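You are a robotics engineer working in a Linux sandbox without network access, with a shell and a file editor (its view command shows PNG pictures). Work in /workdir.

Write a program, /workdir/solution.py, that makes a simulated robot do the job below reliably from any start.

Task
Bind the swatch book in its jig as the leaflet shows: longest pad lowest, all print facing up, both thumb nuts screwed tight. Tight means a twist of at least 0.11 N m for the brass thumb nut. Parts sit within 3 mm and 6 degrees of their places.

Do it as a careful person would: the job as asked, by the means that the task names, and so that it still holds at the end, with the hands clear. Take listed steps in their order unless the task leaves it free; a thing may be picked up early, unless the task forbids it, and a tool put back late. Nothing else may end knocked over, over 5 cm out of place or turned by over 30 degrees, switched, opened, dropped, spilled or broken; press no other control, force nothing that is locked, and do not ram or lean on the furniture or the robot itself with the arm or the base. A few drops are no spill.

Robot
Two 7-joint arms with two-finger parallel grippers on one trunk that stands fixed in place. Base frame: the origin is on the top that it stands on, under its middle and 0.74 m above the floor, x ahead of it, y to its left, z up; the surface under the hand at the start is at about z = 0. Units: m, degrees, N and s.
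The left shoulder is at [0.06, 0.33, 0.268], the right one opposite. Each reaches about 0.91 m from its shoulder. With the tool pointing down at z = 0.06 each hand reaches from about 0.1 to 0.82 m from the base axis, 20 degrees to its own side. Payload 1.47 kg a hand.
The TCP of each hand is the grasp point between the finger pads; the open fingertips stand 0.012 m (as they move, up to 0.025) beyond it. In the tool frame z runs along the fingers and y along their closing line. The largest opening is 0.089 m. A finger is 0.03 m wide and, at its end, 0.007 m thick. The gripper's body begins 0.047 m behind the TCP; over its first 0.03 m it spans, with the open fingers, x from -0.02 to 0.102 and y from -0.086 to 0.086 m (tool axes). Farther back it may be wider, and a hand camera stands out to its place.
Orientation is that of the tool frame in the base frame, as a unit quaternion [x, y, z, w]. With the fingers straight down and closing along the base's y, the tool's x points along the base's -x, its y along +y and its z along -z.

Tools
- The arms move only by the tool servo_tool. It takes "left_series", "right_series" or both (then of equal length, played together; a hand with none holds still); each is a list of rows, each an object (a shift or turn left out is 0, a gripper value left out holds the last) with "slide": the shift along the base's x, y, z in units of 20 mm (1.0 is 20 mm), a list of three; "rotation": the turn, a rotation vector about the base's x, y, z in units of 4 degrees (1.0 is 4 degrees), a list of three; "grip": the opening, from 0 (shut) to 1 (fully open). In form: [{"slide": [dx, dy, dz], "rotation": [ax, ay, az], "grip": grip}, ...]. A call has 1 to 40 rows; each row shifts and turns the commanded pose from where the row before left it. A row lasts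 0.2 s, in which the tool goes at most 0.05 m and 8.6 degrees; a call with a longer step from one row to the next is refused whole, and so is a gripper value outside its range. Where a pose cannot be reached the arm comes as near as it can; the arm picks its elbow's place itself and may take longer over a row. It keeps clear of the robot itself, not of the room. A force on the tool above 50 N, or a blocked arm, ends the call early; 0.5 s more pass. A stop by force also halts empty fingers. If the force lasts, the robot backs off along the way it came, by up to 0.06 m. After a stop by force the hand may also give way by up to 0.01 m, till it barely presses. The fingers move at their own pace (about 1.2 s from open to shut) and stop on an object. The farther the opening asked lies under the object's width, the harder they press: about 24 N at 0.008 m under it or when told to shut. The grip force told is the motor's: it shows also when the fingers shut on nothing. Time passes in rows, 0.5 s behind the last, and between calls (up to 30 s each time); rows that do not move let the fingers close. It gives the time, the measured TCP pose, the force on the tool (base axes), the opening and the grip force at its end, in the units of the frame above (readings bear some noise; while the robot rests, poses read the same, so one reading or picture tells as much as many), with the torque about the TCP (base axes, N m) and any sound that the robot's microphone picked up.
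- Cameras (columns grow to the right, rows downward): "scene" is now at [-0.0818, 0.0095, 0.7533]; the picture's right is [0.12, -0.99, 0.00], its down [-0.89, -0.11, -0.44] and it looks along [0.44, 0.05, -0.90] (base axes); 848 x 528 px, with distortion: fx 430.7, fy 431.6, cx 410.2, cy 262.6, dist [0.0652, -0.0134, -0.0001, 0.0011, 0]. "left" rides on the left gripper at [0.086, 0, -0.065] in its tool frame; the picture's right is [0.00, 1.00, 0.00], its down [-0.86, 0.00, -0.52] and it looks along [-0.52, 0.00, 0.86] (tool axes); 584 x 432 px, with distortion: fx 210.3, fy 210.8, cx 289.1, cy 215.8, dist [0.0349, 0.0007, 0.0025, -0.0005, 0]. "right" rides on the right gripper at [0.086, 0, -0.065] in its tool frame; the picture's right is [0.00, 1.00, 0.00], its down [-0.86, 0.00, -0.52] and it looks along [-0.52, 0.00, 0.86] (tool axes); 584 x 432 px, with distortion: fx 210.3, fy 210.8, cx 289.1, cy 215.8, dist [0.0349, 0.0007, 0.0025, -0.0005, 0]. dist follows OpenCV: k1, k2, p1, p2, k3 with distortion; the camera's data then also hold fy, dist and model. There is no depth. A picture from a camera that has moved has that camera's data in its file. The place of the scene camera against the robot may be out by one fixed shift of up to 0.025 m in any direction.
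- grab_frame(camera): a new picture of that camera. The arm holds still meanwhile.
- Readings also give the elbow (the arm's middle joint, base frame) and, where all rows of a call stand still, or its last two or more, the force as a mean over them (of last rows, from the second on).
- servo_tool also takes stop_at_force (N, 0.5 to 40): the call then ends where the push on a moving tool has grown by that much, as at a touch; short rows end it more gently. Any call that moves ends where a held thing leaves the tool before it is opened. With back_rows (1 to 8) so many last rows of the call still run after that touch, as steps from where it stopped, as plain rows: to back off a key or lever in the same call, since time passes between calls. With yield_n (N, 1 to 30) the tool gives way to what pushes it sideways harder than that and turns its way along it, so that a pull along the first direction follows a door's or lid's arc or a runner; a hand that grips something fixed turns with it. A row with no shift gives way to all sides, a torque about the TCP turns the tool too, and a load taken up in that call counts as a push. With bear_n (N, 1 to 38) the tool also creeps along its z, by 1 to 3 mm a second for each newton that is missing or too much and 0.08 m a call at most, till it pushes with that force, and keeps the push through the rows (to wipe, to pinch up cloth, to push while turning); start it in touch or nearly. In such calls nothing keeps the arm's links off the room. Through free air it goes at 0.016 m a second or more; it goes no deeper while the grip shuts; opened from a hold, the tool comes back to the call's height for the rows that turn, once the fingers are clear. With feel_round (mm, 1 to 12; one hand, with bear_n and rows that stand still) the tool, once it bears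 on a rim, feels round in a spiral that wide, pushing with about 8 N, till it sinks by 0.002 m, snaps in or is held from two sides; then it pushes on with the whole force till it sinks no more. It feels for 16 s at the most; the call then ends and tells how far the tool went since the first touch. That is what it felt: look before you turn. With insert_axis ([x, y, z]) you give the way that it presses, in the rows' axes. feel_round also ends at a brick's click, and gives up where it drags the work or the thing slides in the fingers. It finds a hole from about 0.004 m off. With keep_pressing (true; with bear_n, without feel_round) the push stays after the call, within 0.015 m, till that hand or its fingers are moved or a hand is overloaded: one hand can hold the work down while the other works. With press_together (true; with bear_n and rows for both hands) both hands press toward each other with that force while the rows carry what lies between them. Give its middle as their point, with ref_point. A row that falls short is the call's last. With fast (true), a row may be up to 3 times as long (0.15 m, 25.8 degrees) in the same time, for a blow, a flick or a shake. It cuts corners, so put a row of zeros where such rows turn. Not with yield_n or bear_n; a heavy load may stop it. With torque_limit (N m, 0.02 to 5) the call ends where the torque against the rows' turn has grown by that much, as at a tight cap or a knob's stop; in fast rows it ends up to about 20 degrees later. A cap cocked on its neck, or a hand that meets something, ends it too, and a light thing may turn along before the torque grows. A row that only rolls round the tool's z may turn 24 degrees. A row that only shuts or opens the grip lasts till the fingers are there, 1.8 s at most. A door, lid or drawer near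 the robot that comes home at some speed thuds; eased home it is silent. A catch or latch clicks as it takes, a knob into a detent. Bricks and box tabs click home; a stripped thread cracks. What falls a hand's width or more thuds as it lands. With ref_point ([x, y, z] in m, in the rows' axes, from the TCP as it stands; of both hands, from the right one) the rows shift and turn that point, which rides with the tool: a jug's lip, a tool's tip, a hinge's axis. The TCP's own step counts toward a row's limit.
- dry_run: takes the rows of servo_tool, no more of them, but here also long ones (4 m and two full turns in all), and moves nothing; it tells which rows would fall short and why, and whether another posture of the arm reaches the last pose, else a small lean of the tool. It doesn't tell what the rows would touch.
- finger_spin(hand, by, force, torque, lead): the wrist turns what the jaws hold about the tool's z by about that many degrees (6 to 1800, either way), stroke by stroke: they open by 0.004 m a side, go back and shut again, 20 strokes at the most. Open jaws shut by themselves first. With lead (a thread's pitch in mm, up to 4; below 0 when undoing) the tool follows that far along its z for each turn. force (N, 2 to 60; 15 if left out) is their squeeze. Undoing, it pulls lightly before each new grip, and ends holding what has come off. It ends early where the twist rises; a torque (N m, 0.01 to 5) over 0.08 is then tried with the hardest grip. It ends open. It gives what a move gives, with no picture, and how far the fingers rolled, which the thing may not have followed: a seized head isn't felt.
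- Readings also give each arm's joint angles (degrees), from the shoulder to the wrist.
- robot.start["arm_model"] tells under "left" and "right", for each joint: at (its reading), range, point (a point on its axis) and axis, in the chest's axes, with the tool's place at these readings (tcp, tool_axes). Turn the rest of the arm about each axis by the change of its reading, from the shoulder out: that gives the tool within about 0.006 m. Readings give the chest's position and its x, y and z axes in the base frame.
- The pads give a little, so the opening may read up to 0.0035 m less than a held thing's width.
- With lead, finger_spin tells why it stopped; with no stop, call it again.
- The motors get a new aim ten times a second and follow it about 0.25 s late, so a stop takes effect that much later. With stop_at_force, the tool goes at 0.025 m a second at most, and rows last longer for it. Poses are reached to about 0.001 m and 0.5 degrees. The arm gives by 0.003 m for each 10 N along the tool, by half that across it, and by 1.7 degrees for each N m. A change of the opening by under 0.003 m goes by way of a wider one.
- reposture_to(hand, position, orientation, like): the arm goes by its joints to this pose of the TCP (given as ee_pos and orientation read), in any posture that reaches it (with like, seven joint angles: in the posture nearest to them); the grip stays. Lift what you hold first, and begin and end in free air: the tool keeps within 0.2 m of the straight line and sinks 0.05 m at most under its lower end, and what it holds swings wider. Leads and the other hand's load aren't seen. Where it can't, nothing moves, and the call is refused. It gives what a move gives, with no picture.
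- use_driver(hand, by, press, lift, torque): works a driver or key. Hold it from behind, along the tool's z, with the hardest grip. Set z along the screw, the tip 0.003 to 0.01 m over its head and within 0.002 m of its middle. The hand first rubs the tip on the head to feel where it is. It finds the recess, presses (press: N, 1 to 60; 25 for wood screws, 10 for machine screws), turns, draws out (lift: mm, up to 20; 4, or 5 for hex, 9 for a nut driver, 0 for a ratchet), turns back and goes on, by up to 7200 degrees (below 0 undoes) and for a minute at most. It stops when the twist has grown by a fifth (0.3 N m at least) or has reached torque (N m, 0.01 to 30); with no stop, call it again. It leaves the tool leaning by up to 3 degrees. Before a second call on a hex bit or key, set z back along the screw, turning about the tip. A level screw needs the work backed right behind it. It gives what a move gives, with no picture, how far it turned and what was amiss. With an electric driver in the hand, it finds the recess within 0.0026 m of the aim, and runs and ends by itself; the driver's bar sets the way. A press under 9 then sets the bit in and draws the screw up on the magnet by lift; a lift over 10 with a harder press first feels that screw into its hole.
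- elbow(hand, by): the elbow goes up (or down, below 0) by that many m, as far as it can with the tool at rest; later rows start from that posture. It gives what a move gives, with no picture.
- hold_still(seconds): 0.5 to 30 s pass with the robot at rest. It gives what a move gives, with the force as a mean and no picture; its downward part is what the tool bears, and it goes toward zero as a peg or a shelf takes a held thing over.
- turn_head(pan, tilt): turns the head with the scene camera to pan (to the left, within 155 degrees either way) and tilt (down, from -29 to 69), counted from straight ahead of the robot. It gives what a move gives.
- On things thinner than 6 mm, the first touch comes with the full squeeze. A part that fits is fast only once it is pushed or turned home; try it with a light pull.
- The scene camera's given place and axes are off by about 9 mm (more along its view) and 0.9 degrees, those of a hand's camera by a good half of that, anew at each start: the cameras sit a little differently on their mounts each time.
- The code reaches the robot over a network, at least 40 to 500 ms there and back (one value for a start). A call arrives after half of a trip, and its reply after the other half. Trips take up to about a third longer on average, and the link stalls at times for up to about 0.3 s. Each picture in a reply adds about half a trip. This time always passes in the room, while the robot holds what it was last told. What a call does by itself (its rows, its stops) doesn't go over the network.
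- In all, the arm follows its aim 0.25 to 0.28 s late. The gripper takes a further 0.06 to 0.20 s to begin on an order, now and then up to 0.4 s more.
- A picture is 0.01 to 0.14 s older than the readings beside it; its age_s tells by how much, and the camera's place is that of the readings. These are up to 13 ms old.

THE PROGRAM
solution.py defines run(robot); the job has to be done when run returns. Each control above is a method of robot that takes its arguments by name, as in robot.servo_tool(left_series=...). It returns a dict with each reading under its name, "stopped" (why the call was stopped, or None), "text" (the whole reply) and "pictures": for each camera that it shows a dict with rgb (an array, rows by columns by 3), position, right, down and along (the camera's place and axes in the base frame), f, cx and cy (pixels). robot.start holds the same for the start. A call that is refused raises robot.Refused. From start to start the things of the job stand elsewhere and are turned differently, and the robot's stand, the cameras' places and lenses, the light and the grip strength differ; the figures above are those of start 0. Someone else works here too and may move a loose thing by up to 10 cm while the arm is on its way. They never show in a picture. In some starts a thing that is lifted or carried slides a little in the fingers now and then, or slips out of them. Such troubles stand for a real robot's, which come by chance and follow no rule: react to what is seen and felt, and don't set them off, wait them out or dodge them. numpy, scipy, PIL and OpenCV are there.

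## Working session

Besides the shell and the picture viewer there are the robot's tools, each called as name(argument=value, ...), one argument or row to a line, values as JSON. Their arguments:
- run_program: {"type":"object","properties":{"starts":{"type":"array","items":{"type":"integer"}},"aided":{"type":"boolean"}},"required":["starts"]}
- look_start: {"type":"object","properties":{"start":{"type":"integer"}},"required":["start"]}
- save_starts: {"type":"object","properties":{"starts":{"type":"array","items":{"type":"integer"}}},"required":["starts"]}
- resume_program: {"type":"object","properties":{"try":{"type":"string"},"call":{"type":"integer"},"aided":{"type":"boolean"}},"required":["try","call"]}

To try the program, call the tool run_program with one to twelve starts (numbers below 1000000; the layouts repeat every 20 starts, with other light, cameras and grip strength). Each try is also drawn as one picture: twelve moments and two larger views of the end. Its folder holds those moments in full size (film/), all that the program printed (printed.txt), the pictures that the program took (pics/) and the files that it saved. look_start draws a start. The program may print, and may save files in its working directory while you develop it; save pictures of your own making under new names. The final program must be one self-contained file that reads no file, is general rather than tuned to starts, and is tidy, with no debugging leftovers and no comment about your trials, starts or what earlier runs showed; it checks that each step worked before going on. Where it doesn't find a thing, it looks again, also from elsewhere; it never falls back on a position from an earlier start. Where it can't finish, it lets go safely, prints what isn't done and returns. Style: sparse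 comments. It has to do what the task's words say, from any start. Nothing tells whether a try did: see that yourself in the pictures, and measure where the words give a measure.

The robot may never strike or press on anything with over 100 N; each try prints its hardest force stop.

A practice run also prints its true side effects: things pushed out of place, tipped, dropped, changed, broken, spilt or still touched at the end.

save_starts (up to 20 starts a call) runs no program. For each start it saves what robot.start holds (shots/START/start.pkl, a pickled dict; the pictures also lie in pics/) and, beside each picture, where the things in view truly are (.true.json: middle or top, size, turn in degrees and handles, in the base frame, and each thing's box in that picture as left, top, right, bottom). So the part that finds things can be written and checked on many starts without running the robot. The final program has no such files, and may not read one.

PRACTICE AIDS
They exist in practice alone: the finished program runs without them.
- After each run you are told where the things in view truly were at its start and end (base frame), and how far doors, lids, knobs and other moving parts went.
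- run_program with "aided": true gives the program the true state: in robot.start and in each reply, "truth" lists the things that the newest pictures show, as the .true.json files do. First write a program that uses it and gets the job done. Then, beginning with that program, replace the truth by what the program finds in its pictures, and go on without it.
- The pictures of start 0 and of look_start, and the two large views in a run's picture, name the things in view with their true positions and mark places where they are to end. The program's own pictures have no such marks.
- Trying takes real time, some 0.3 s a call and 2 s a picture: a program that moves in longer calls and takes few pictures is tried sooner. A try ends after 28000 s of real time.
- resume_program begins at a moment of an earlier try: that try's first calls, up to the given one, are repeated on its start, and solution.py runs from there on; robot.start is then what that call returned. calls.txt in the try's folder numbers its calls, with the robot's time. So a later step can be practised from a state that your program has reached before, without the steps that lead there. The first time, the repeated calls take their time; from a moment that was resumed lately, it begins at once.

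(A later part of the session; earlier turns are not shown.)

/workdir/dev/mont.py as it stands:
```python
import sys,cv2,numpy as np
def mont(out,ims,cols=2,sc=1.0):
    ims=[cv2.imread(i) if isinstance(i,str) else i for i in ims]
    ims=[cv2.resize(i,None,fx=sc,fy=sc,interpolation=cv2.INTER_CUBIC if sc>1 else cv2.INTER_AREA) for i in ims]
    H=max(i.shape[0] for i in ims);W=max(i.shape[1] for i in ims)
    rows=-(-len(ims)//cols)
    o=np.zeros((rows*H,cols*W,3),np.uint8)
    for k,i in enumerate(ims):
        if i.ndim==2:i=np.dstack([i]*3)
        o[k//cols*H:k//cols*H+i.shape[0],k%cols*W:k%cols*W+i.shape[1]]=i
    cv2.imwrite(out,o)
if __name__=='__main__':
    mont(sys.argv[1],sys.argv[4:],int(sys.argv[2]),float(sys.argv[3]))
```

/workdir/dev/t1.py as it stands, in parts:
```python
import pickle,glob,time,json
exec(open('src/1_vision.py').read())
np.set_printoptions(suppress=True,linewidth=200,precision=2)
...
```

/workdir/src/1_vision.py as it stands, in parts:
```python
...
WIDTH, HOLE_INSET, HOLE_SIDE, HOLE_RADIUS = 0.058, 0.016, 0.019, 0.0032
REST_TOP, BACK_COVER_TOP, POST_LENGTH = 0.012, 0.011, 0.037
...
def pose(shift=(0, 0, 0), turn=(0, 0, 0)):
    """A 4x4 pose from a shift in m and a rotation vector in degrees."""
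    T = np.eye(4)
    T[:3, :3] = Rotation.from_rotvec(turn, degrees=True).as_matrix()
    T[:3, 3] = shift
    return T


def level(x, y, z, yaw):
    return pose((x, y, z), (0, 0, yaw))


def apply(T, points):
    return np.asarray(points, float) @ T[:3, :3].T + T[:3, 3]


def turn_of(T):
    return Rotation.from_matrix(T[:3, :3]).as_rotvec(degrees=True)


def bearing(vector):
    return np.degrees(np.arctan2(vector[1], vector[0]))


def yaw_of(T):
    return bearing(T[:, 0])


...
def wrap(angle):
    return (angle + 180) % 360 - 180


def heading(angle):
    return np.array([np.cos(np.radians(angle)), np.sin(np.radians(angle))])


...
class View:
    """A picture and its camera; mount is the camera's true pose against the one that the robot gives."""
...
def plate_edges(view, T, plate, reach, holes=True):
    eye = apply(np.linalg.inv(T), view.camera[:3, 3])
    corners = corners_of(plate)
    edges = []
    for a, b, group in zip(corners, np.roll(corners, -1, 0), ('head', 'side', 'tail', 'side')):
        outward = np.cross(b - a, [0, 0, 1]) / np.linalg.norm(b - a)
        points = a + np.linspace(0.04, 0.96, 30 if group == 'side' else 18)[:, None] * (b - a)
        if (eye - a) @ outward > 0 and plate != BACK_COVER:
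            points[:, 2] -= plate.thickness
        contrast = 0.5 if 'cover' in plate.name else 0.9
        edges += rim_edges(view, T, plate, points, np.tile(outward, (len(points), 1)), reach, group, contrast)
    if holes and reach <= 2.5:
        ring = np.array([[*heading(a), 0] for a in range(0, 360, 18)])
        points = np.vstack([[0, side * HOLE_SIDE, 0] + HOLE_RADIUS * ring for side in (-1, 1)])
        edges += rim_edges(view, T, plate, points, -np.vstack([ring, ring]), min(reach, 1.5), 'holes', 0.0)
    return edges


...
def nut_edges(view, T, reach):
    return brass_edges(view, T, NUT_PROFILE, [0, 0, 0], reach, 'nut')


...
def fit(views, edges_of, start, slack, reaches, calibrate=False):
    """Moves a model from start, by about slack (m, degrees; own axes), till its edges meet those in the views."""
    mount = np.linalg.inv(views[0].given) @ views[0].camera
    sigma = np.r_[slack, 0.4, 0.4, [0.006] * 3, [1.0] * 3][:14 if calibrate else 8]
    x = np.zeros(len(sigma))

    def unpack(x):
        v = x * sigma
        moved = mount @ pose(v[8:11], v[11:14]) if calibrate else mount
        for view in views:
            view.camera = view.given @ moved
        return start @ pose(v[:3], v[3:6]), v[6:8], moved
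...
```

View /workdir/v/a.png

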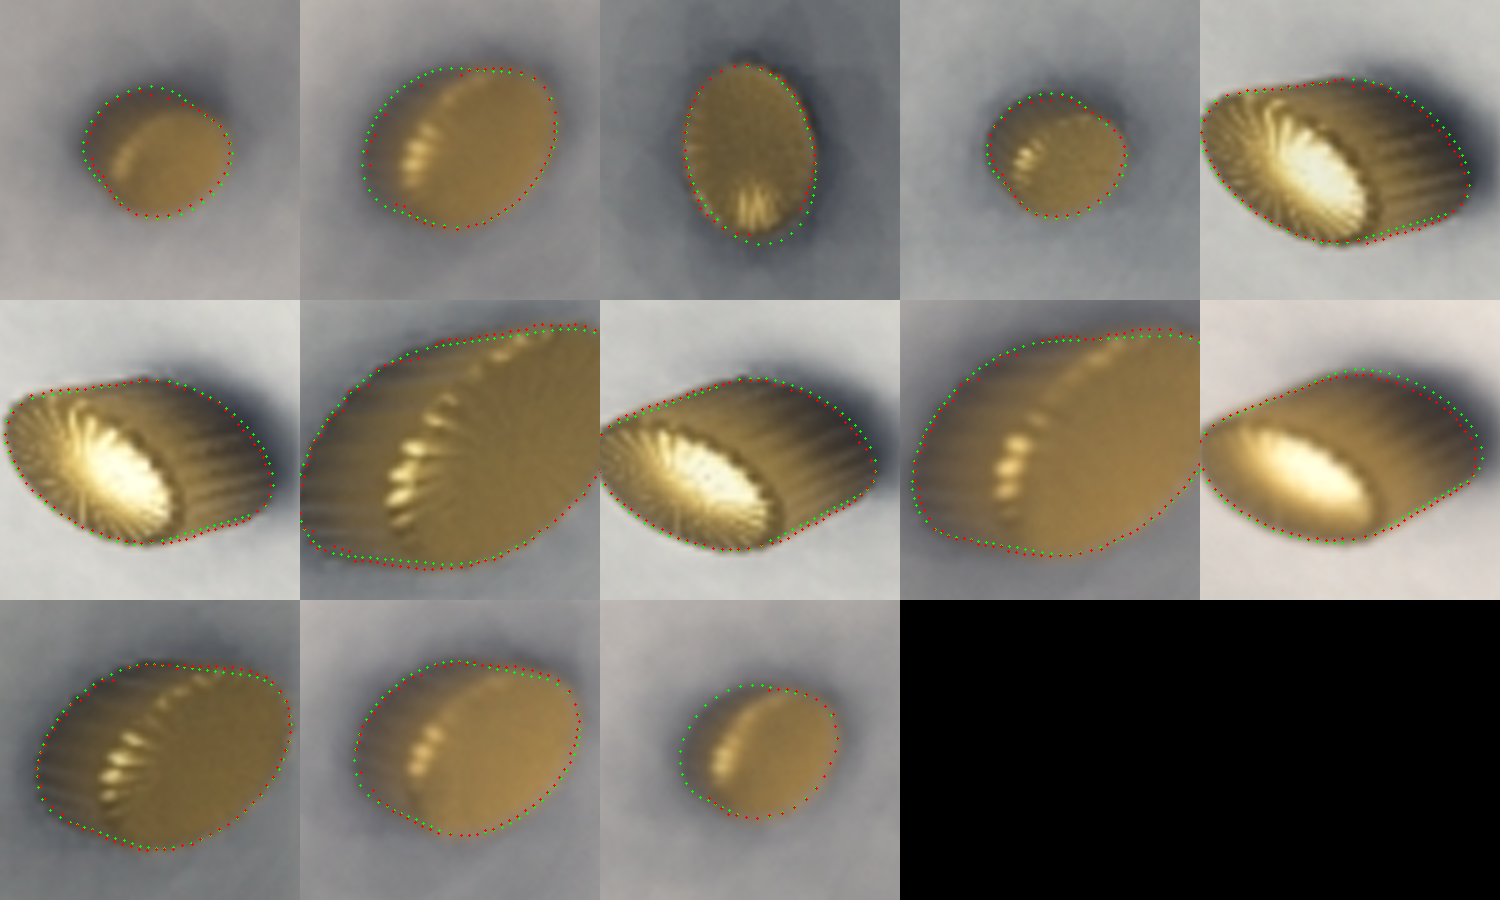

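```bash
cd /workdir; python3 - <<'E'
s=open('src/1_vision.py').read()
s=s.replace('''        outward = np.cross(b - a, [0, 0, 1]) / np.linalg.norm(b - a)
''','''        if group == 'tail' and 'pad' in plate.name:  # the print runs too close to that edge
            continue
        outward = np.cross(b - a, [0, 0, 1]) / np.linalg.norm(b - a)
''')
s=s.replace("[0, 0, 0], reach, 'nut')","[0, 0, 0], reach, 'nut', open_foot=True)")
s=s.replace("[0.006] * 3, [1.0] * 3]","0.006, 0.006, 0.01, [1.0] * 3]")
open('src/1_vision.py','w').write(s)
E
cat > src/2_arm.py <<'E'


FLIP = pose(turn=(180, 0, 0))
CAMERA = pose((0.086, 0, -0.065), Rotation.from_euler('xyz', (-31.12, 0, 90), degrees=True).as_rotvec(degrees=True))
WIDE, OPEN, NARROW = 1.0, 0.82, 0.40
TRAVEL_HEIGHT, BASE_ROOM, TRUNK_ROOM = 0.11, 0.225, 0.19


def upright(xy, z, yaw):
    """The tool with its fingers down and its camera towards yaw."""
    return level(*xy[:2], z, yaw) @ FLIP


def raised(T, height):
    return pose((0, 0, height)) @ T


def finger_length(gap):
    """How far the fingertips stand beyond the TCP at this opening."""
    return np.interp(gap, [0, 0.016, 0.027, 0.044, 0.058, 0.067, 0.076, 0.089],
                     [0.0245, 0.0254, 0.0253, 0.0238, 0.0217, 0.0197, 0.0169, 0.0123])


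class Arm:
    """pose is where the tool is; aim is the commanded pose, about which it scatters from move to move."""

    def __init__(self, robot, side):
        self.robot, self.side = robot, side
        self.sign = 1 if side == 'left' else -1
        self.base = np.array([0.06, 0.33 * self.sign])
        self.mount, self.bias = np.eye(4), np.zeros(3)
        self.parked = False
        self.note(robot.start)

    def note(self, reply, expected=None):
        self.pose = pose(reply[self.side + '_ee_pos'] + self.bias)
        self.pose[:3, :3] = Rotation.from_quat(reply[self.side + '_orientation']).as_matrix()
        self.gap = reply[self.side + '_finger_gap']
        self.force = np.array(reply[self.side + '_contact_force'])
        self.joints = reply[self.side + '_joint angles']
        self.stopped, self.text = reply['stopped'], reply['text']
        if expected is None or self.stopped or np.abs(self.pose - expected)[:3].max() > 0.01:
            self.aim, self.readings = self.pose.copy(), 1
        else:
            far = np.linalg.norm((expected - self.aim)[:3, 3]) > 0.025 or np.abs(self.pose - expected)[:3, 3].max() > 0.002
            self.readings = 1.3 if far else min(self.readings + 1, 4)
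            self.aim = expected.copy()
            self.aim[:3, 3] += (self.pose - expected)[:3, 3] / self.readings

    def look(self):
        view = View(self.robot.grab_frame(camera=self.side)['pictures'][self.side], self.mount)
        seen = view.given @ np.linalg.inv(CAMERA)
        change = 0.6 * (seen - self.pose)[:3, 3]
        self.bias = self.bias + change
        self.pose = seen
        self.aim[:3, 3] += change
        self.aim[:3, :3] = seen[:3, :3]
        return view

    def radius(self, xy):
        return np.linalg.norm(xy[:2] - self.base)

    def roll(self, T):
        """The wrist's turn against the plane of the arm."""
        return wrap(yaw_of(T) - bearing(T[:2, 3] - self.base))

    def rows(self, way, step, turn_step=8):
        rows = []
        for a, b in zip([self.aim, *way], way):
            shift, turn = b[:3, 3] - a[:3, 3], turn_of(b @ np.linalg.inv(a))
            count = int(np.ceil(max(np.linalg.norm(shift) / step, np.linalg.norm(turn) / turn_step, 1e-6)))
            rows += [{'slide': (shift / count / 0.02).tolist(), 'rotation': (turn / count / 4).tolist()}] * count
        return rows

    def move(self, *way, step=0.03, grip=None, **limits):
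        """Goes through the poses in straight lines; tells whether it got to the end."""
        rows = self.rows(way, step) + [{}]
        if grip is not None:
            rows[0] = dict(rows[0], grip=grip)
        for first in range(0, len(rows), 40):
            reply = self.robot.servo_tool(**{self.side + '_series': rows[first:first + 40]}, **limits)
            if reply['stopped']:
                break
        self.note(reply, way[-1])
        return not self.stopped

    def grip(self, opening):
        self.note(self.robot.servo_tool(**{self.side + '_series': [{'grip': opening}]}), self.aim)

    def reaches(self, *way):
        rows = self.rows(way, 0.2, 60)
        return self.robot.dry_run(**{self.side + '_series': rows})['text'].startswith('every row is in reach')

    def clear_of_robot(self, xy):
        xy = np.array(xy[:2], float)
        for centre, room in ((self.base, BASE_ROOM), (self.base * [1, -1], BASE_ROOM), (np.zeros(2), TRUNK_ROOM)):
            distance = np.linalg.norm(xy - centre)
            if distance < room:
                xy = centre + (xy - centre) * room / distance
        return xy

    def route(self, target):
        """Up, across around the robot's bases without winding the wrist over its stop, and down to the target."""
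        start = self.aim
        low, high = (max(TRAVEL_HEIGHT, T[2, 3]) for T in (start, target))
        way = [raised(start, low - start[2, 3])] if low > start[2, 3] + 0.005 else []
        count = int(max(np.linalg.norm(target[:2, 3] - start[:2, 3]) / 0.04, abs(self.roll(target) - self.roll(start)) / 24))
        for share in np.linspace(0, 1, count + 2)[1:-1]:
            xy = self.clear_of_robot(start[:2, 3] + share * (target[:2, 3] - start[:2, 3]))
            roll = self.roll(start) + share * (self.roll(target) - self.roll(start))
            way.append(upright(xy, low + share * (high - low), roll + bearing(xy - self.base)))
        return way + ([raised(target, high - target[2, 3])] if high > target[2, 3] + 0.005 else []) + [target]

    def travel(self, target, **options):
        return self.move(*self.route(target), step=0.045, **options)

    def unfold(self, target):
        """Goes by the joints to a pose in free air, with the elbow up."""
        like = [-self.sign * bearing(target[:2, 3] - self.base), 0, 0, 130, 0, 50, self.sign * self.roll(target)]
        orientation = Rotation.from_matrix(target[:3, :3]).as_quat()
        self.note(self.robot.reposture_to(hand=self.side, position=target[:3, 3].tolist(),
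                                          orientation=orientation.tolist(), like=[float(v) for v in like]))

    def stand_by(self, azimuth, roll, z=0.24):
        self.unfold(upright(self.base + 0.33 * heading(azimuth), z, azimuth + roll))
        self.parked = False

    def park(self):
        if self.parked:
            return
        if self.pose[2, 3] < 0.22:
            xy = self.clear_of_robot(self.pose[:2, 3])
            above = raised(self.pose, max(0, TRAVEL_HEIGHT - self.pose[2, 3]))
            self.move(above, upright([min(xy[0], 0.42), xy[1]], 0.24, yaw_of(self.pose)), step=0.045)
        self.unfold(upright(self.base + 0.40 * heading(self.sign * 60), 0.30, self.sign * 60 + 60))
        self.parked = True
E
cat > dev/x2.py <<'E'

def show(name, F):
    print(name, np.round(F.pose[:3, 3] * 1e3, 2), np.round(turn_of(F.pose), 2), {k: round(v, 2) for k, v in F.support.items()})
def brief(t): return ' | '.join(l for l in t.split('\n') if not l.startswith(('right', 'chest', 'head', 'left_elbow', 'left_orientation')))
def run(robot):
    np.set_printoptions(suppress=True, linewidth=200)
    a = Arm(robot, 'left')
    a.mount = pose(np.array([-3.47, -1.14, -2.78]) * 1e-3, [-0.45, 0.06, 0.19])
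    jig = level(.30952, .10973, .011, 90.14)
    for xy, side, yaw in (((.392, .142), -1, 90), ((.163, .086), 1, 0)):
        a.travel(upright(xy, 0.10, yaw), grip=NARROW)
        T = level(*xy, 0, 0)
        for z in (0.05, 0.04, 0.0295):
            F = fit([a.look()], nut_edges, T, [.003, .003, 1e-5, .01, .01, .01], [6, 4, 2.5, 2, 1.5]); show('nut', F); T = F.pose
            a.move(upright(T[:2, 3], z, yaw), step=0.005 if z < 0.045 else 0.03)
        F = fit([a.look()], nut_edges, T, [.003, .003, 1e-5, .01, .01, .01], [6, 4, 2.5, 2, 1.5]); show('nut', F); T = F.pose
        held = np.linalg.inv(a.pose) @ T
        print('held', np.round(held[:3, 3] * 1e3, 2))
        a.grip(0); print('gap', a.gap, a.force)
        a.look()
        post = apply(jig, [0, side * HOLE_SIDE, POST_LENGTH])
        a.travel(upright(post, post[2] + held[2, 3] + 0.012, 90))
        for above in (0.008, 0.005, 0.002):
            F = fit([a.look()], nut_edges, a.pose @ held, [.002, .002, 1e-4, .01, .01, .01], [4, 2.5, 2, 1.5])
            print('in hand', np.round((np.linalg.inv(a.pose) @ F.pose)[:3, 3] * 1e3, 2), F.support, a.gap)
            a.move(upright(post - held[0, 3] * np.array([0, 1, 0]), post[2] + held[2, 3] + above, 90))
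        a.move(raised(a.aim, -0.012), step=0.001, stop_at_force=3)
        a.look()
        print('touch', np.round(((a.pose @ held)[:3, 3] - post) * 1e3, 2), a.force, a.stopped)
        for k in range(3):
            a.note(robot.finger_spin(hand='left', by=720 if side < 0 else 1800, torque=0.16, lead=0.8))
            print(brief(a.text))
            a.look()
            print('spun', np.round(((a.pose @ held)[:3, 3] - post) * 1e3, 2))
        a.move(raised(a.aim, 0.04), grip=NARROW)
        a.look()
E
cat src/1_vision.py src/2_arm.py dev/x2.py > solution.py; tail -3 runs/007_start10/calls.txt
```

```text
202 254.0 s servo_tool
203 255.3 s servo_tool
204 255.4 s grab_frame
```

resume_program(
  try="007_start10",
  call=203,
)

```text
start 10: the program ran to its end; ended at 585 s after 54 calls; force stops 0; side effects: none; picture: runs/010_start10/film.png
truly, at the start (base frame, m): purple card pad middle [0.4, -0.249, 0.014], turned -78.0 degrees; blue card pad middle [0.488, 0.321, 0.014], turned -82.0 degrees; green card pad middle [0.309, 0.297, 0.014], turned -82.0 degrees; yellow card pad middle [0.488, -0.231, 0.014], turned -78.0 degrees; orange card pad middle [0.398, 0.309, 0.014], turned -82.0 degrees; pink card pad middle [0.311, -0.267, 0.014], turned -78.0 degrees; front cover middle [0.47, 0.058, 0.014], turned -62.0 degrees; brass thumb nut middle [0.392, 0.142, 0.007], turned -52.0 degrees; brass thumb nut middle [0.163, 0.086, 0.007], turned 93.0 degrees; card rest middle [0.398, 0.309, 0.006], turned -82.0 degrees; back cover middle [0.31, 0.02, 0.028], turned -90.0 degrees; cover rest middle [0.47, 0.058, 0.006], turned -62.0 degrees; cover board carton middle [0.7, 0.46, 0.045], turned -88.0 degrees; leaflet middle [0.669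, -0.094, 0.133], turned -89.0 degrees; card rest middle [0.4, -0.249, 0.006], turned -78.0 degrees
truly, at the end (base frame, m): purple card pad middle [0.309, 0.024, 0.013], turned -91.0 degrees; blue card pad middle [0.31, 0.033, 0.018], turned -90.0 degrees; green card pad middle [0.31, 0.043, 0.022], turned -90.0 degrees; yellow card pad middle [0.31, 0.052, 0.027], turned -90.0 degrees; orange card pad middle [0.31, 0.062, 0.031], turned -90.0 degrees; pink card pad middle [0.31, 0.071, 0.036], turned -90.0 degrees; front cover middle [0.31, 0.081, 0.039], turned -90.0 degrees; brass thumb nut middle [0.329, 0.11, 0.047], turned -53.0 degrees; brass thumb nut middle [0.291, 0.11, 0.047], turned 159.0 degrees; back cover middle [0.31, 0.021, 0.028], turned -90.0 degrees; cover rest middle [0.47, 0.058, 0.006], turned -62.0 degrees; card rest middle [0.398, 0.309, 0.006], turned -82.0 degrees; card rest middle [0.4, -0.249, 0.006], turned -78.0 degrees; leaflet middle [0.669, -0.094, 0.133], turned -89.0 degrees
lled: 720.0 | strokes: 5
spun [ 0.75  0.01 -4.85]
time_s: 365.9 | left_ee_pos: [0.329, 0.1087, 0.0726] | left_contact_force: [-0.1, 0.1, 0.0] | left_mean force: [0.1, -0.01, 0.02] | left_torque: [-0.01, 0.0, -0.02] | left_finger_gap: 0.0256 | left_grasp_force: 0.0 | left_joint angles: [26.4, -6.5, 13.9, 153.6, 0.7, 32.3, -51.2] | fingers rolled: 720.0 | strokes: 6
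spun [ 1.46 -0.14 -6.96]
time_s: 415.2 | left_ee_pos: [0.3291, 0.1084, 0.0702] | left_contact_force: [-0.1, 0.1, 0.0] | left_mean force: [0.04, -0.09, -0.12] | left_torque: [0.03, -0.03, -0.01] | left_finger_gap: 0.0256 | left_grasp_force: 0.1 | left_joint angles: [24.8, -6.0, 15.7, 153.6, 0.0, 31.8, -50.1] | fingers rolled: 720.0 | strokes: 6
spun [ 1.7  -0.33 -9.09]
nut [162.86  86.51  -0.  ] [-0.  0. -0.] {'nut': 0.96}
nut [163.1   86.23  -0.  ] [ 0. -0. -0.] {'nut': 0.97}
nut [162.46  86.36  -0.  ] [-0. -0. -0.] {'nut': 1.0}
nut [163.09  86.31  -0.  ] [-0.  0. -0.] {'nut': 0.87}
held [-0.1  -0.34 29.48]
gap 0.0167 [ 0.3 -0.3  0.1]
in hand [-0.81 -0.09 29.48] {'nut': 0.6052631578947368} 0.0167
in hand [-0.82 -0.01 29.48] {'nut': 0.6052631578947368} 0.0167
in hand [-0.77 -0.1  29.48] {'nut': 0.5789473684210527} 0.0167
touch [-0.47  0.65 -2.21] [-1.3  1.   1.9] stopped in row 6 (left hand): the force on the tool changed by as much as was asked; the commanded pose now lies on the row's line, as far along as the tool got
time_s: 500.4 | left_ee_pos: [0.2903, 0.11, 0.0733] | left_contact_force: [-0.1, 0.5, 0.2] | left_mean force: [-0.1, 0.06, -0.1] | left_torque: [0.03, 0.02, 0.01] | left_finger_gap: 0.0261 | left_grasp_force: 0.1 | left_joint angles: [44.1, -11.6, -0.7, 158.6, 0.4, 33.3, -157.2] | fingers rolled: 1190.0 | strokes: 7
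spun [-0.98  0.5  -5.23]
time_s: 560.8 | left_ee_pos: [0.2909, 0.1093, 0.0712] | left_contact_force: [-0.3, -0.3, 0.2] | left_mean force: [-0.04, 0.07, 0.04] | left_torque: [0.01, 0.0, 0.04] | left_finger_gap: 0.0261 | left_grasp_force: 0.0 | left_joint angles: [43.8, -10.6, -0.1, 157.8, 0.0, 33.9, -156.8] | fingers rolled: 900.0 | strokes: 6
spun [-1.    0.11 -7.25]
time_s: 583.4 | left_ee_pos: [0.2912, 0.1089, 0.0706] | left_contact_force: [-0.4, -1.1, -0.3] | left_mean force: [-0.05, -0.31, -0.11] | left_torque: [0.0, 0.01, -0.03] | left_finger_gap: 0.0266 | left_grasp_force: 0.0 | left_joint angles: [35.6, -10.5, 8.6, 157.8, 3.1, 33.6, -87.7] | fingers rolled: 85.0 | strokes: 3 | stopped: the twist at the wrist rose to the torque asked for
spun [ 0.07 -0.58 -8.24]
```

```bash
cd /workdir; cut -c1-420 runs/010_start10/printed.txt | head -16; ls runs/010_start10/pics/*.png | xargs -n1 basename | tr '\n' ' '; P=runs/010_start10/pics; python3 dev/mont.py v/a.png 3 0.9 $(ls $P/*left.png | sed -n '4p;5p;6p;9p;10p;11p;13p;14p;$p')
```

```text
nut [391.66 142.76  -0.  ] [-0.  0.  0.] {'nut': 0.88}
nut [391.67 142.4    0.  ] [-0.  0. -0.] {'nut': 1.0}
nut [391.95 142.63   0.  ] [-0.  0. -0.] {'nut': 0.97}
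nut [391.65 142.68   0.  ] [-0.  0. -0.] {'nut': 0.92}
held [-0.2  -0.56 30.1 ]
gap 0.0165 [ 0.2 -0.1 -0.4]
in hand [-0.79  0.55 30.1 ] {'nut': 0.4473684210526316} 0.0165
in hand [-0.77  0.35 30.1 ] {'nut': 0.5263157894736842} 0.0165
in hand [-0.9  0.6 30.1] {'nut': 0.4473684210526316} 0.0165
touch [-0.46  0.15 -2.47] [ 0.3 -0.6  0.4] stopped in row 7 (left hand): the force on the tool changed by as much as was asked; the commanded pose now lies on the row's line, as far along as the tool got
time_s: 316.4 | left_ee_pos: [0.3284, 0.1088, 0.0744] | left_contact_force: [-0.4, 0.7, -0.6] | left_mean force: [-0.1, -0.21, -0.24] | left_torque: [-0.02, 0.01, 0.02] | left_finger_gap: 0.0256 | left_grasp_force: 0.0 | left_joint angles: [28.4, -6.7, 11.7, 153.4, 1.1, 33.0, -51.3] | fingers rolled: 720.0 | strokes: 5
spun [ 0.75  0.01 -4.85]
time_s: 365.9 | left_ee_pos: [0.329, 0.1087, 0.0726] | left_contact_force: [-0.1, 0.1, 0.0] | left_mean force: [0.1, -0.01, 0.02] | left_torque: [-0.01, 0.0, -0.02] | left_finger_gap: 0.0256 | left_grasp_force: 0.0 | left_joint angles: [26.4, -6.5, 13.9, 153.6, 0.7, 32.3, -51.2] | fingers rolled: 720.0 | strokes: 6
spun [ 1.46 -0.14 -6.96]
time_s: 415.2 | left_ee_pos: [0.3291, 0.1084, 0.0702] | left_contact_force: [-0.1, 0.1, 0.0] | left_mean force: [0.04, -0.09, -0.12] | left_torque: [0.03, -0.03, -0.01] | left_finger_gap: 0.0256 | left_grasp_force: 0.1 | left_joint angles: [24.8, -6.0, 15.7, 153.6, 0.0, 31.8, -50.1] | fingers rolled: 720.0 | strokes: 6
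spun [ 1.7  -0.33 -9.09]
238_left.png 240_left.png 242_left.png 244_left.png 246_left.png 248_left.png 250_left.png 253_left.png 256_left.png 259_left.png 262_left.png 265_left.png 267_left.png 269_left.png 271_left.png 273_left.png 275_left.png 277_left.png 279_left.png 281_left.png 283_left.png 287_left.png 290_left.png 293_left.png 295_left.png 297_left.png 
```

View /workdir/v/a.png

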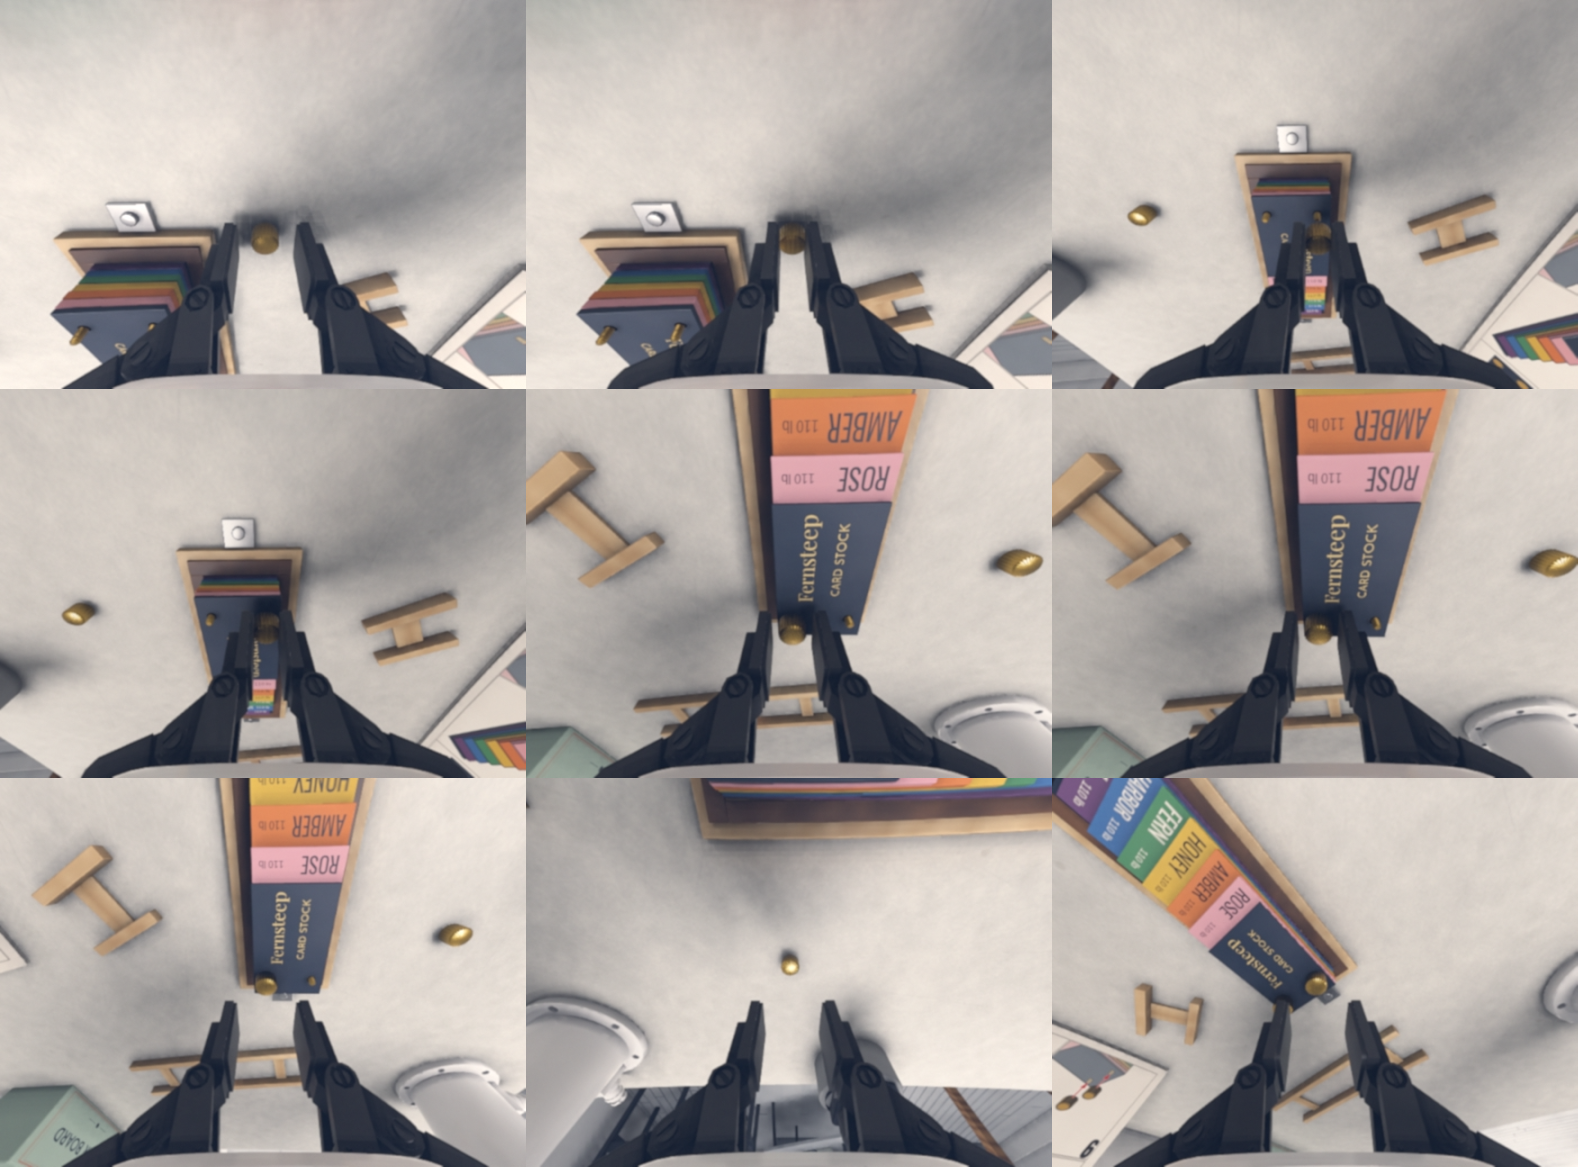

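```bash
cd /workdir; cat > dev/x2.py <<'E'

def brief(t): return ' | '.join(l for l in t.split('\n') if not l.startswith(('right', 'chest', 'head', 'left_elbow', 'left_orientation', 'left_joint', 'left_cont')))
def run(robot):
    np.set_printoptions(suppress=True, linewidth=200)
    a = Arm(robot, 'left')
    a.mount = pose(np.array([-3.47, -1.14, -2.78]) * 1e-3, [-0.45, 0.06, 0.19])
    jig = level(.30952, .10973, .011, 90.14)
    a.look()
    r = robot.grab_frame(camera='left')
    print([t for t in (r.get('truth') or {}).get('things', []) if 'nut' in t['name']] if isinstance(r.get('truth'), dict) else str(r.get('truth'))[:1500])
    def twist(steps):
        a.grip(0)
        out = []
        for d in steps:
            r = robot.servo_tool(left_series=[{'rotation': [0, 0, -d / 4]}, {}, {}, {}])
            out.append(r['left_torque'][2])
            if 'sound' in r['text']: print(brief(r['text']))
        a.note(r)
        print('twist', steps, out, r['left_grasp_force'])
        a.grip(NARROW)
    for side in (1, -1):
        post = apply(jig, [0, side * HOLE_SIDE, 0.030])
        a.travel(upright(post, post[2] + 0.0305, 45), grip=NARROW)
        a.move(upright(post, post[2] + 0.0295, 45))
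        if side < 0:
            a.note(robot.finger_spin(hand='left', by=720, torque=0.16, lead=0.8)); print(brief(a.text))
        twist([2] * 6)
        for torque in ((0.2, 0.2, 0.3) if side < 0 else (0.25, 0.4, 0.6)):
            a.move(upright(post, post[2] + 0.0295, yaw_of(a.aim)))
            r = robot.finger_spin(hand='left', by=180, torque=torque, lead=0.8); a.note(r); print(torque, brief(a.text))
        print([k for k in r if not k.startswith(('left', 'right'))])
        a.move(raised(a.aim, 0.04), grip=NARROW)
    r = robot.grab_frame(camera='left')
    print(str(r.get('truth'))[:100])
E
cat src/1_vision.py src/2_arm.py dev/x2.py > solution.py; tail -3 runs/010_start10/calls.txt
```

```text
255 583.5 s grab_frame
256 584.9 s servo_tool
257 585.0 s grab_frame
```

resume_program(
  try="010_start10",
  call=256,
  aided=true,
)

```text
start 10: the program ran to its end; ended at 731 s after 38 calls; force stops 0; side effects: none; picture: runs/011_start10/film.png
truly, at the start (base frame, m): purple card pad middle [0.4, -0.249, 0.014], turned -78.0 degrees; blue card pad middle [0.488, 0.321, 0.014], turned -82.0 degrees; green card pad middle [0.309, 0.297, 0.014], turned -82.0 degrees; yellow card pad middle [0.488, -0.231, 0.014], turned -78.0 degrees; orange card pad middle [0.398, 0.309, 0.014], turned -82.0 degrees; pink card pad middle [0.311, -0.267, 0.014], turned -78.0 degrees; front cover middle [0.47, 0.058, 0.014], turned -62.0 degrees; brass thumb nut middle [0.392, 0.142, 0.007], turned -52.0 degrees; brass thumb nut middle [0.163, 0.086, 0.007], turned 93.0 degrees; card rest middle [0.398, 0.309, 0.006], turned -82.0 degrees; back cover middle [0.31, 0.02, 0.028], turned -90.0 degrees; cover rest middle [0.47, 0.058, 0.006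], turned -62.0 degrees; cover board carton middle [0.7, 0.46, 0.045], turned -88.0 degrees; leaflet middle [0.669, -0.094, 0.133], turned -89.0 degrees; card rest middle [0.4, -0.249, 0.006], turned -78.0 degrees
truly, at the end (base frame, m): purple card pad middle [0.308, 0.024, 0.013], turned -91.0 degrees; blue card pad middle [0.31, 0.033, 0.018], turned -90.0 degrees; green card pad middle [0.31, 0.043, 0.022], turned -91.0 degrees; yellow card pad middle [0.309, 0.052, 0.027], turned -91.0 degrees; orange card pad middle [0.309, 0.062, 0.031], turned -91.0 degrees; pink card pad middle [0.309, 0.071, 0.036], turned -91.0 degrees; front cover middle [0.31, 0.081, 0.039], turned -91.0 degrees; brass thumb nut middle [0.329, 0.109, 0.047], turned -85.0 degrees; brass thumb nut middle [0.291, 0.11, 0.047], turned 152.0 degrees; back cover middle [0.31, 0.021, 0.028], turned -90.0 degrees; cover rest middle [0.47, 0.058, 0.006], turned -62.0 degrees; card rest middle [0.398, 0.309, 0.006], turned -82.0 degrees; card rest middle [0.4, -0.249, 0.006], turned -78.0 degrees; leaflet middle [0.669, -0.094, 0.133], turned -89.0 degrees
: 159.0, 'tilt': 0, 'foot_top_z': [0.041, 0.054]}, {'name': 'back cover', 'centre': [0.31, 0.021, 0.028], 'size': [0.21, 0.058, 0.04], 'yaw': -90.0, 'tilt': 0, 'foot_top_z': [0.008, 0.048]}, {'name': 'cover rest', 'centre': [0.47, 0.058, 
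twist [2, 2, 2, 2, 2, 2] [0.17, 0.12, 0.17, 0.12, 0.07, 0.1] 27.7
0.25 time_s: 617.8 | left_ee_pos: [0.2903, 0.1095, 0.071] | left_mean force: [-0.1, -0.14, -0.11] | left_torque: [-0.01, 0.02, 0.01] | left_finger_gap: 0.0267 | left_grasp_force: 0.0 | fingers rolled: 21.0 | strokes: 2 | stopped: the twist at the wrist rose to the torque asked for
0.4 time_s: 629.7 | left_ee_pos: [0.2914, 0.1094, 0.0713] | left_mean force: [0.04, 0.17, 0.02] | left_torque: [0.01, -0.01, 0.0] | left_finger_gap: 0.0254 | left_grasp_force: 0.0 | fingers rolled: 180.0 | strokes: 2
0.6 time_s: 647.3 | left_ee_pos: [0.2908, 0.1087, 0.071] | left_mean force: [-0.08, 0.06, 0.04] | left_torque: [0.0, 0.01, 0.0] | left_finger_gap: 0.0254 | left_grasp_force: 0.0 | fingers rolled: 180.0 | strokes: 2
['stopped', 'text', 'time_s', 'chest position', 'chest axes', 'head pan, tilt', 'fingers rolled', 'strokes', 'truth', 'pictures']
time_s: 669.9 | left_ee_pos: [0.3293, 0.1099, 0.0707] | left_mean force: [-0.05, 0.31, -0.05] | left_torque: [-0.01, -0.05, 0.0] | left_finger_gap: 0.0255 | left_grasp_force: 0.1 | fingers rolled: 11.0 | strokes: 2 | stopped: the twist at the wrist rose to the torque asked for
twist [2, 2, 2, 2, 2, 2] [0.12, 0.13, 0.14, 0.24, 0.13, 0.18] 27.5
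0.2 time_s: 695.5 | left_ee_pos: [0.3287, 0.1098, 0.0704] | left_mean force: [-0.2, 0.03, 0.04] | left_torque: [-0.01, 0.01, 0.04] | left_finger_gap: 0.0256 | left_grasp_force: 0.0 | fingers rolled: 21.0 | strokes: 2 | stopped: the twist at the wrist rose to the torque asked for
0.2 time_s: 708.5 | left_ee_pos: [0.3284, 0.1096, 0.0712] | left_mean force: [0.1, 0.2, 0.01] | left_torque: [-0.02, -0.01, 0.01] | left_finger_gap: 0.0256 | left_grasp_force: 0.1 | fingers rolled: 1.0 | strokes: 2 | stopped: the twist at the wrist rose to the torque asked for
0.3 time_s: 729.7 | left_ee_pos: [0.3284, 0.1094, 0.0712] | left_mean force: [0.08, -0.17, -0.08] | left_torque: [0.0, 0.0, 0.01] | left_finger_gap: 0.0256 | left_grasp_force: 0.0 | fingers rolled: 180.0 | strokes: 3
['stopped', 'text', 'time_s', 'chest position', 'chest axes', 'head pan, tilt', 'fingers rolled', 'strokes', 'truth', 'pictures']
[{'name': 'purple card pad', 'centre': [0.308, 0.024, 0.013], 'size': [0.204, 0.058, 0.004], 'yaw':
```

```bash
cd /workdir; cut -c1-900 runs/011_start10/printed.txt
```

```text
[{'name': 'purple card pad', 'centre': [0.309, 0.024, 0.013], 'size': [0.204, 0.058, 0.004], 'yaw': -91.0, 'tilt': 0, 'foot_top_z': [0.011, 0.016]}, {'name': 'blue card pad', 'centre': [0.31, 0.033, 0.018], 'size': [0.185, 0.058, 0.004], 'yaw': -90.0, 'tilt': 0, 'foot_top_z': [0.015, 0.02]}, {'name': 'green card pad', 'centre': [0.31, 0.043, 0.022], 'size': [0.166, 0.058, 0.004], 'yaw': -90.0, 'tilt': 0, 'foot_top_z': [0.02, 0.024]}, {'name': 'yellow card pad', 'centre': [0.31, 0.052, 0.027], 'size': [0.147, 0.058, 0.004], 'yaw': -90.0, 'tilt': 0, 'foot_top_z': [0.024, 0.029]}, {'name': 'orange card pad', 'centre': [0.31, 0.062, 0.031], 'size': [0.128, 0.058, 0.004], 'yaw': -90.0, 'tilt': 0, 'foot_top_z': [0.029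, 0.033]}, {'name': 'pink card pad', 'centre': [0.31, 0.071, 0.036], 'size': [0.109, 0.058, 0.004], 'yaw': -90.0, 'tilt': 0, 'foot_top_z': [0.033, 0.038]}, {'name': 'front cover',
twist [2, 2, 2, 2, 2, 2] [0.17, 0.12, 0.17, 0.12, 0.07, 0.1] 27.7
0.25 time_s: 617.8 | left_ee_pos: [0.2903, 0.1095, 0.071] | left_mean force: [-0.1, -0.14, -0.11] | left_torque: [-0.01, 0.02, 0.01] | left_finger_gap: 0.0267 | left_grasp_force: 0.0 | fingers rolled: 21.0 | strokes: 2 | stopped: the twist at the wrist rose to the torque asked for
0.4 time_s: 629.7 | left_ee_pos: [0.2914, 0.1094, 0.0713] | left_mean force: [0.04, 0.17, 0.02] | left_torque: [0.01, -0.01, 0.0] | left_finger_gap: 0.0254 | left_grasp_force: 0.0 | fingers rolled: 180.0 | strokes: 2
0.6 time_s: 647.3 | left_ee_pos: [0.2908, 0.1087, 0.071] | left_mean force: [-0.08, 0.06, 0.04] | left_torque: [0.0, 0.01, 0.0] | left_finger_gap: 0.0254 | left_grasp_force: 0.0 | fingers rolled: 180.0 | strokes: 2
['stopped', 'text', 'time_s', 'chest position', 'chest axes', 'head pan, tilt', 'fingers rolled', 'strokes', 'truth', 'pictures']
time_s: 669.9 | left_ee_pos: [0.3293, 0.1099, 0.0707] | left_mean force: [-0.05, 0.31, -0.05] | left_torque: [-0.01, -0.05, 0.0] | left_finger_gap: 0.0255 | left_grasp_force: 0.1 | fingers rolled: 11.0 | strokes: 2 | stopped: the twist at the wrist rose to the torque asked for
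twist [2, 2, 2, 2, 2, 2] [0.12, 0.13, 0.14, 0.24, 0.13, 0.18] 27.5
0.2 time_s: 695.5 | left_ee_pos: [0.3287, 0.1098, 0.0704] | left_mean force: [-0.2, 0.03, 0.04] | left_torque: [-0.01, 0.01, 0.04] | left_finger_gap: 0.0256 | left_grasp_force: 0.0 | fingers rolled: 21.0 | strokes: 2 | stopped: the twist at the wrist rose to the torque asked for
0.2 time_s: 708.5 | left_ee_pos: [0.3284, 0.1096, 0.0712] | left_mean force: [0.1, 0.2, 0.01] | left_torque: [-0.02, -0.01, 0.01] | left_finger_gap: 0.0256 | left_grasp_force: 0.1 | fingers rolled: 1.0 | strokes: 2 | stopped: the twist at the wrist rose to the torque asked for
0.3 time_s: 729.7 | left_ee_pos: [0.3284, 0.1094, 0.0712] | left_mean force: [0.08, -0.17, -0.08] | left_torque: [0.0, 0.0, 0.01] | left_finger_gap: 0.0256 | left_grasp_force: 0.0 | fingers rolled: 180.0 | strokes: 3
['stopped', 'text', 'time_s', 'chest position', 'chest axes', 'head pan, tilt', 'fingers rolled', 'strokes', 'truth', 'pictures']
[{'name': 'purple card pad', 'centre': [0.308, 0.024, 0.013], 'size': [0.204, 0.058, 0.004], 'yaw': 
```

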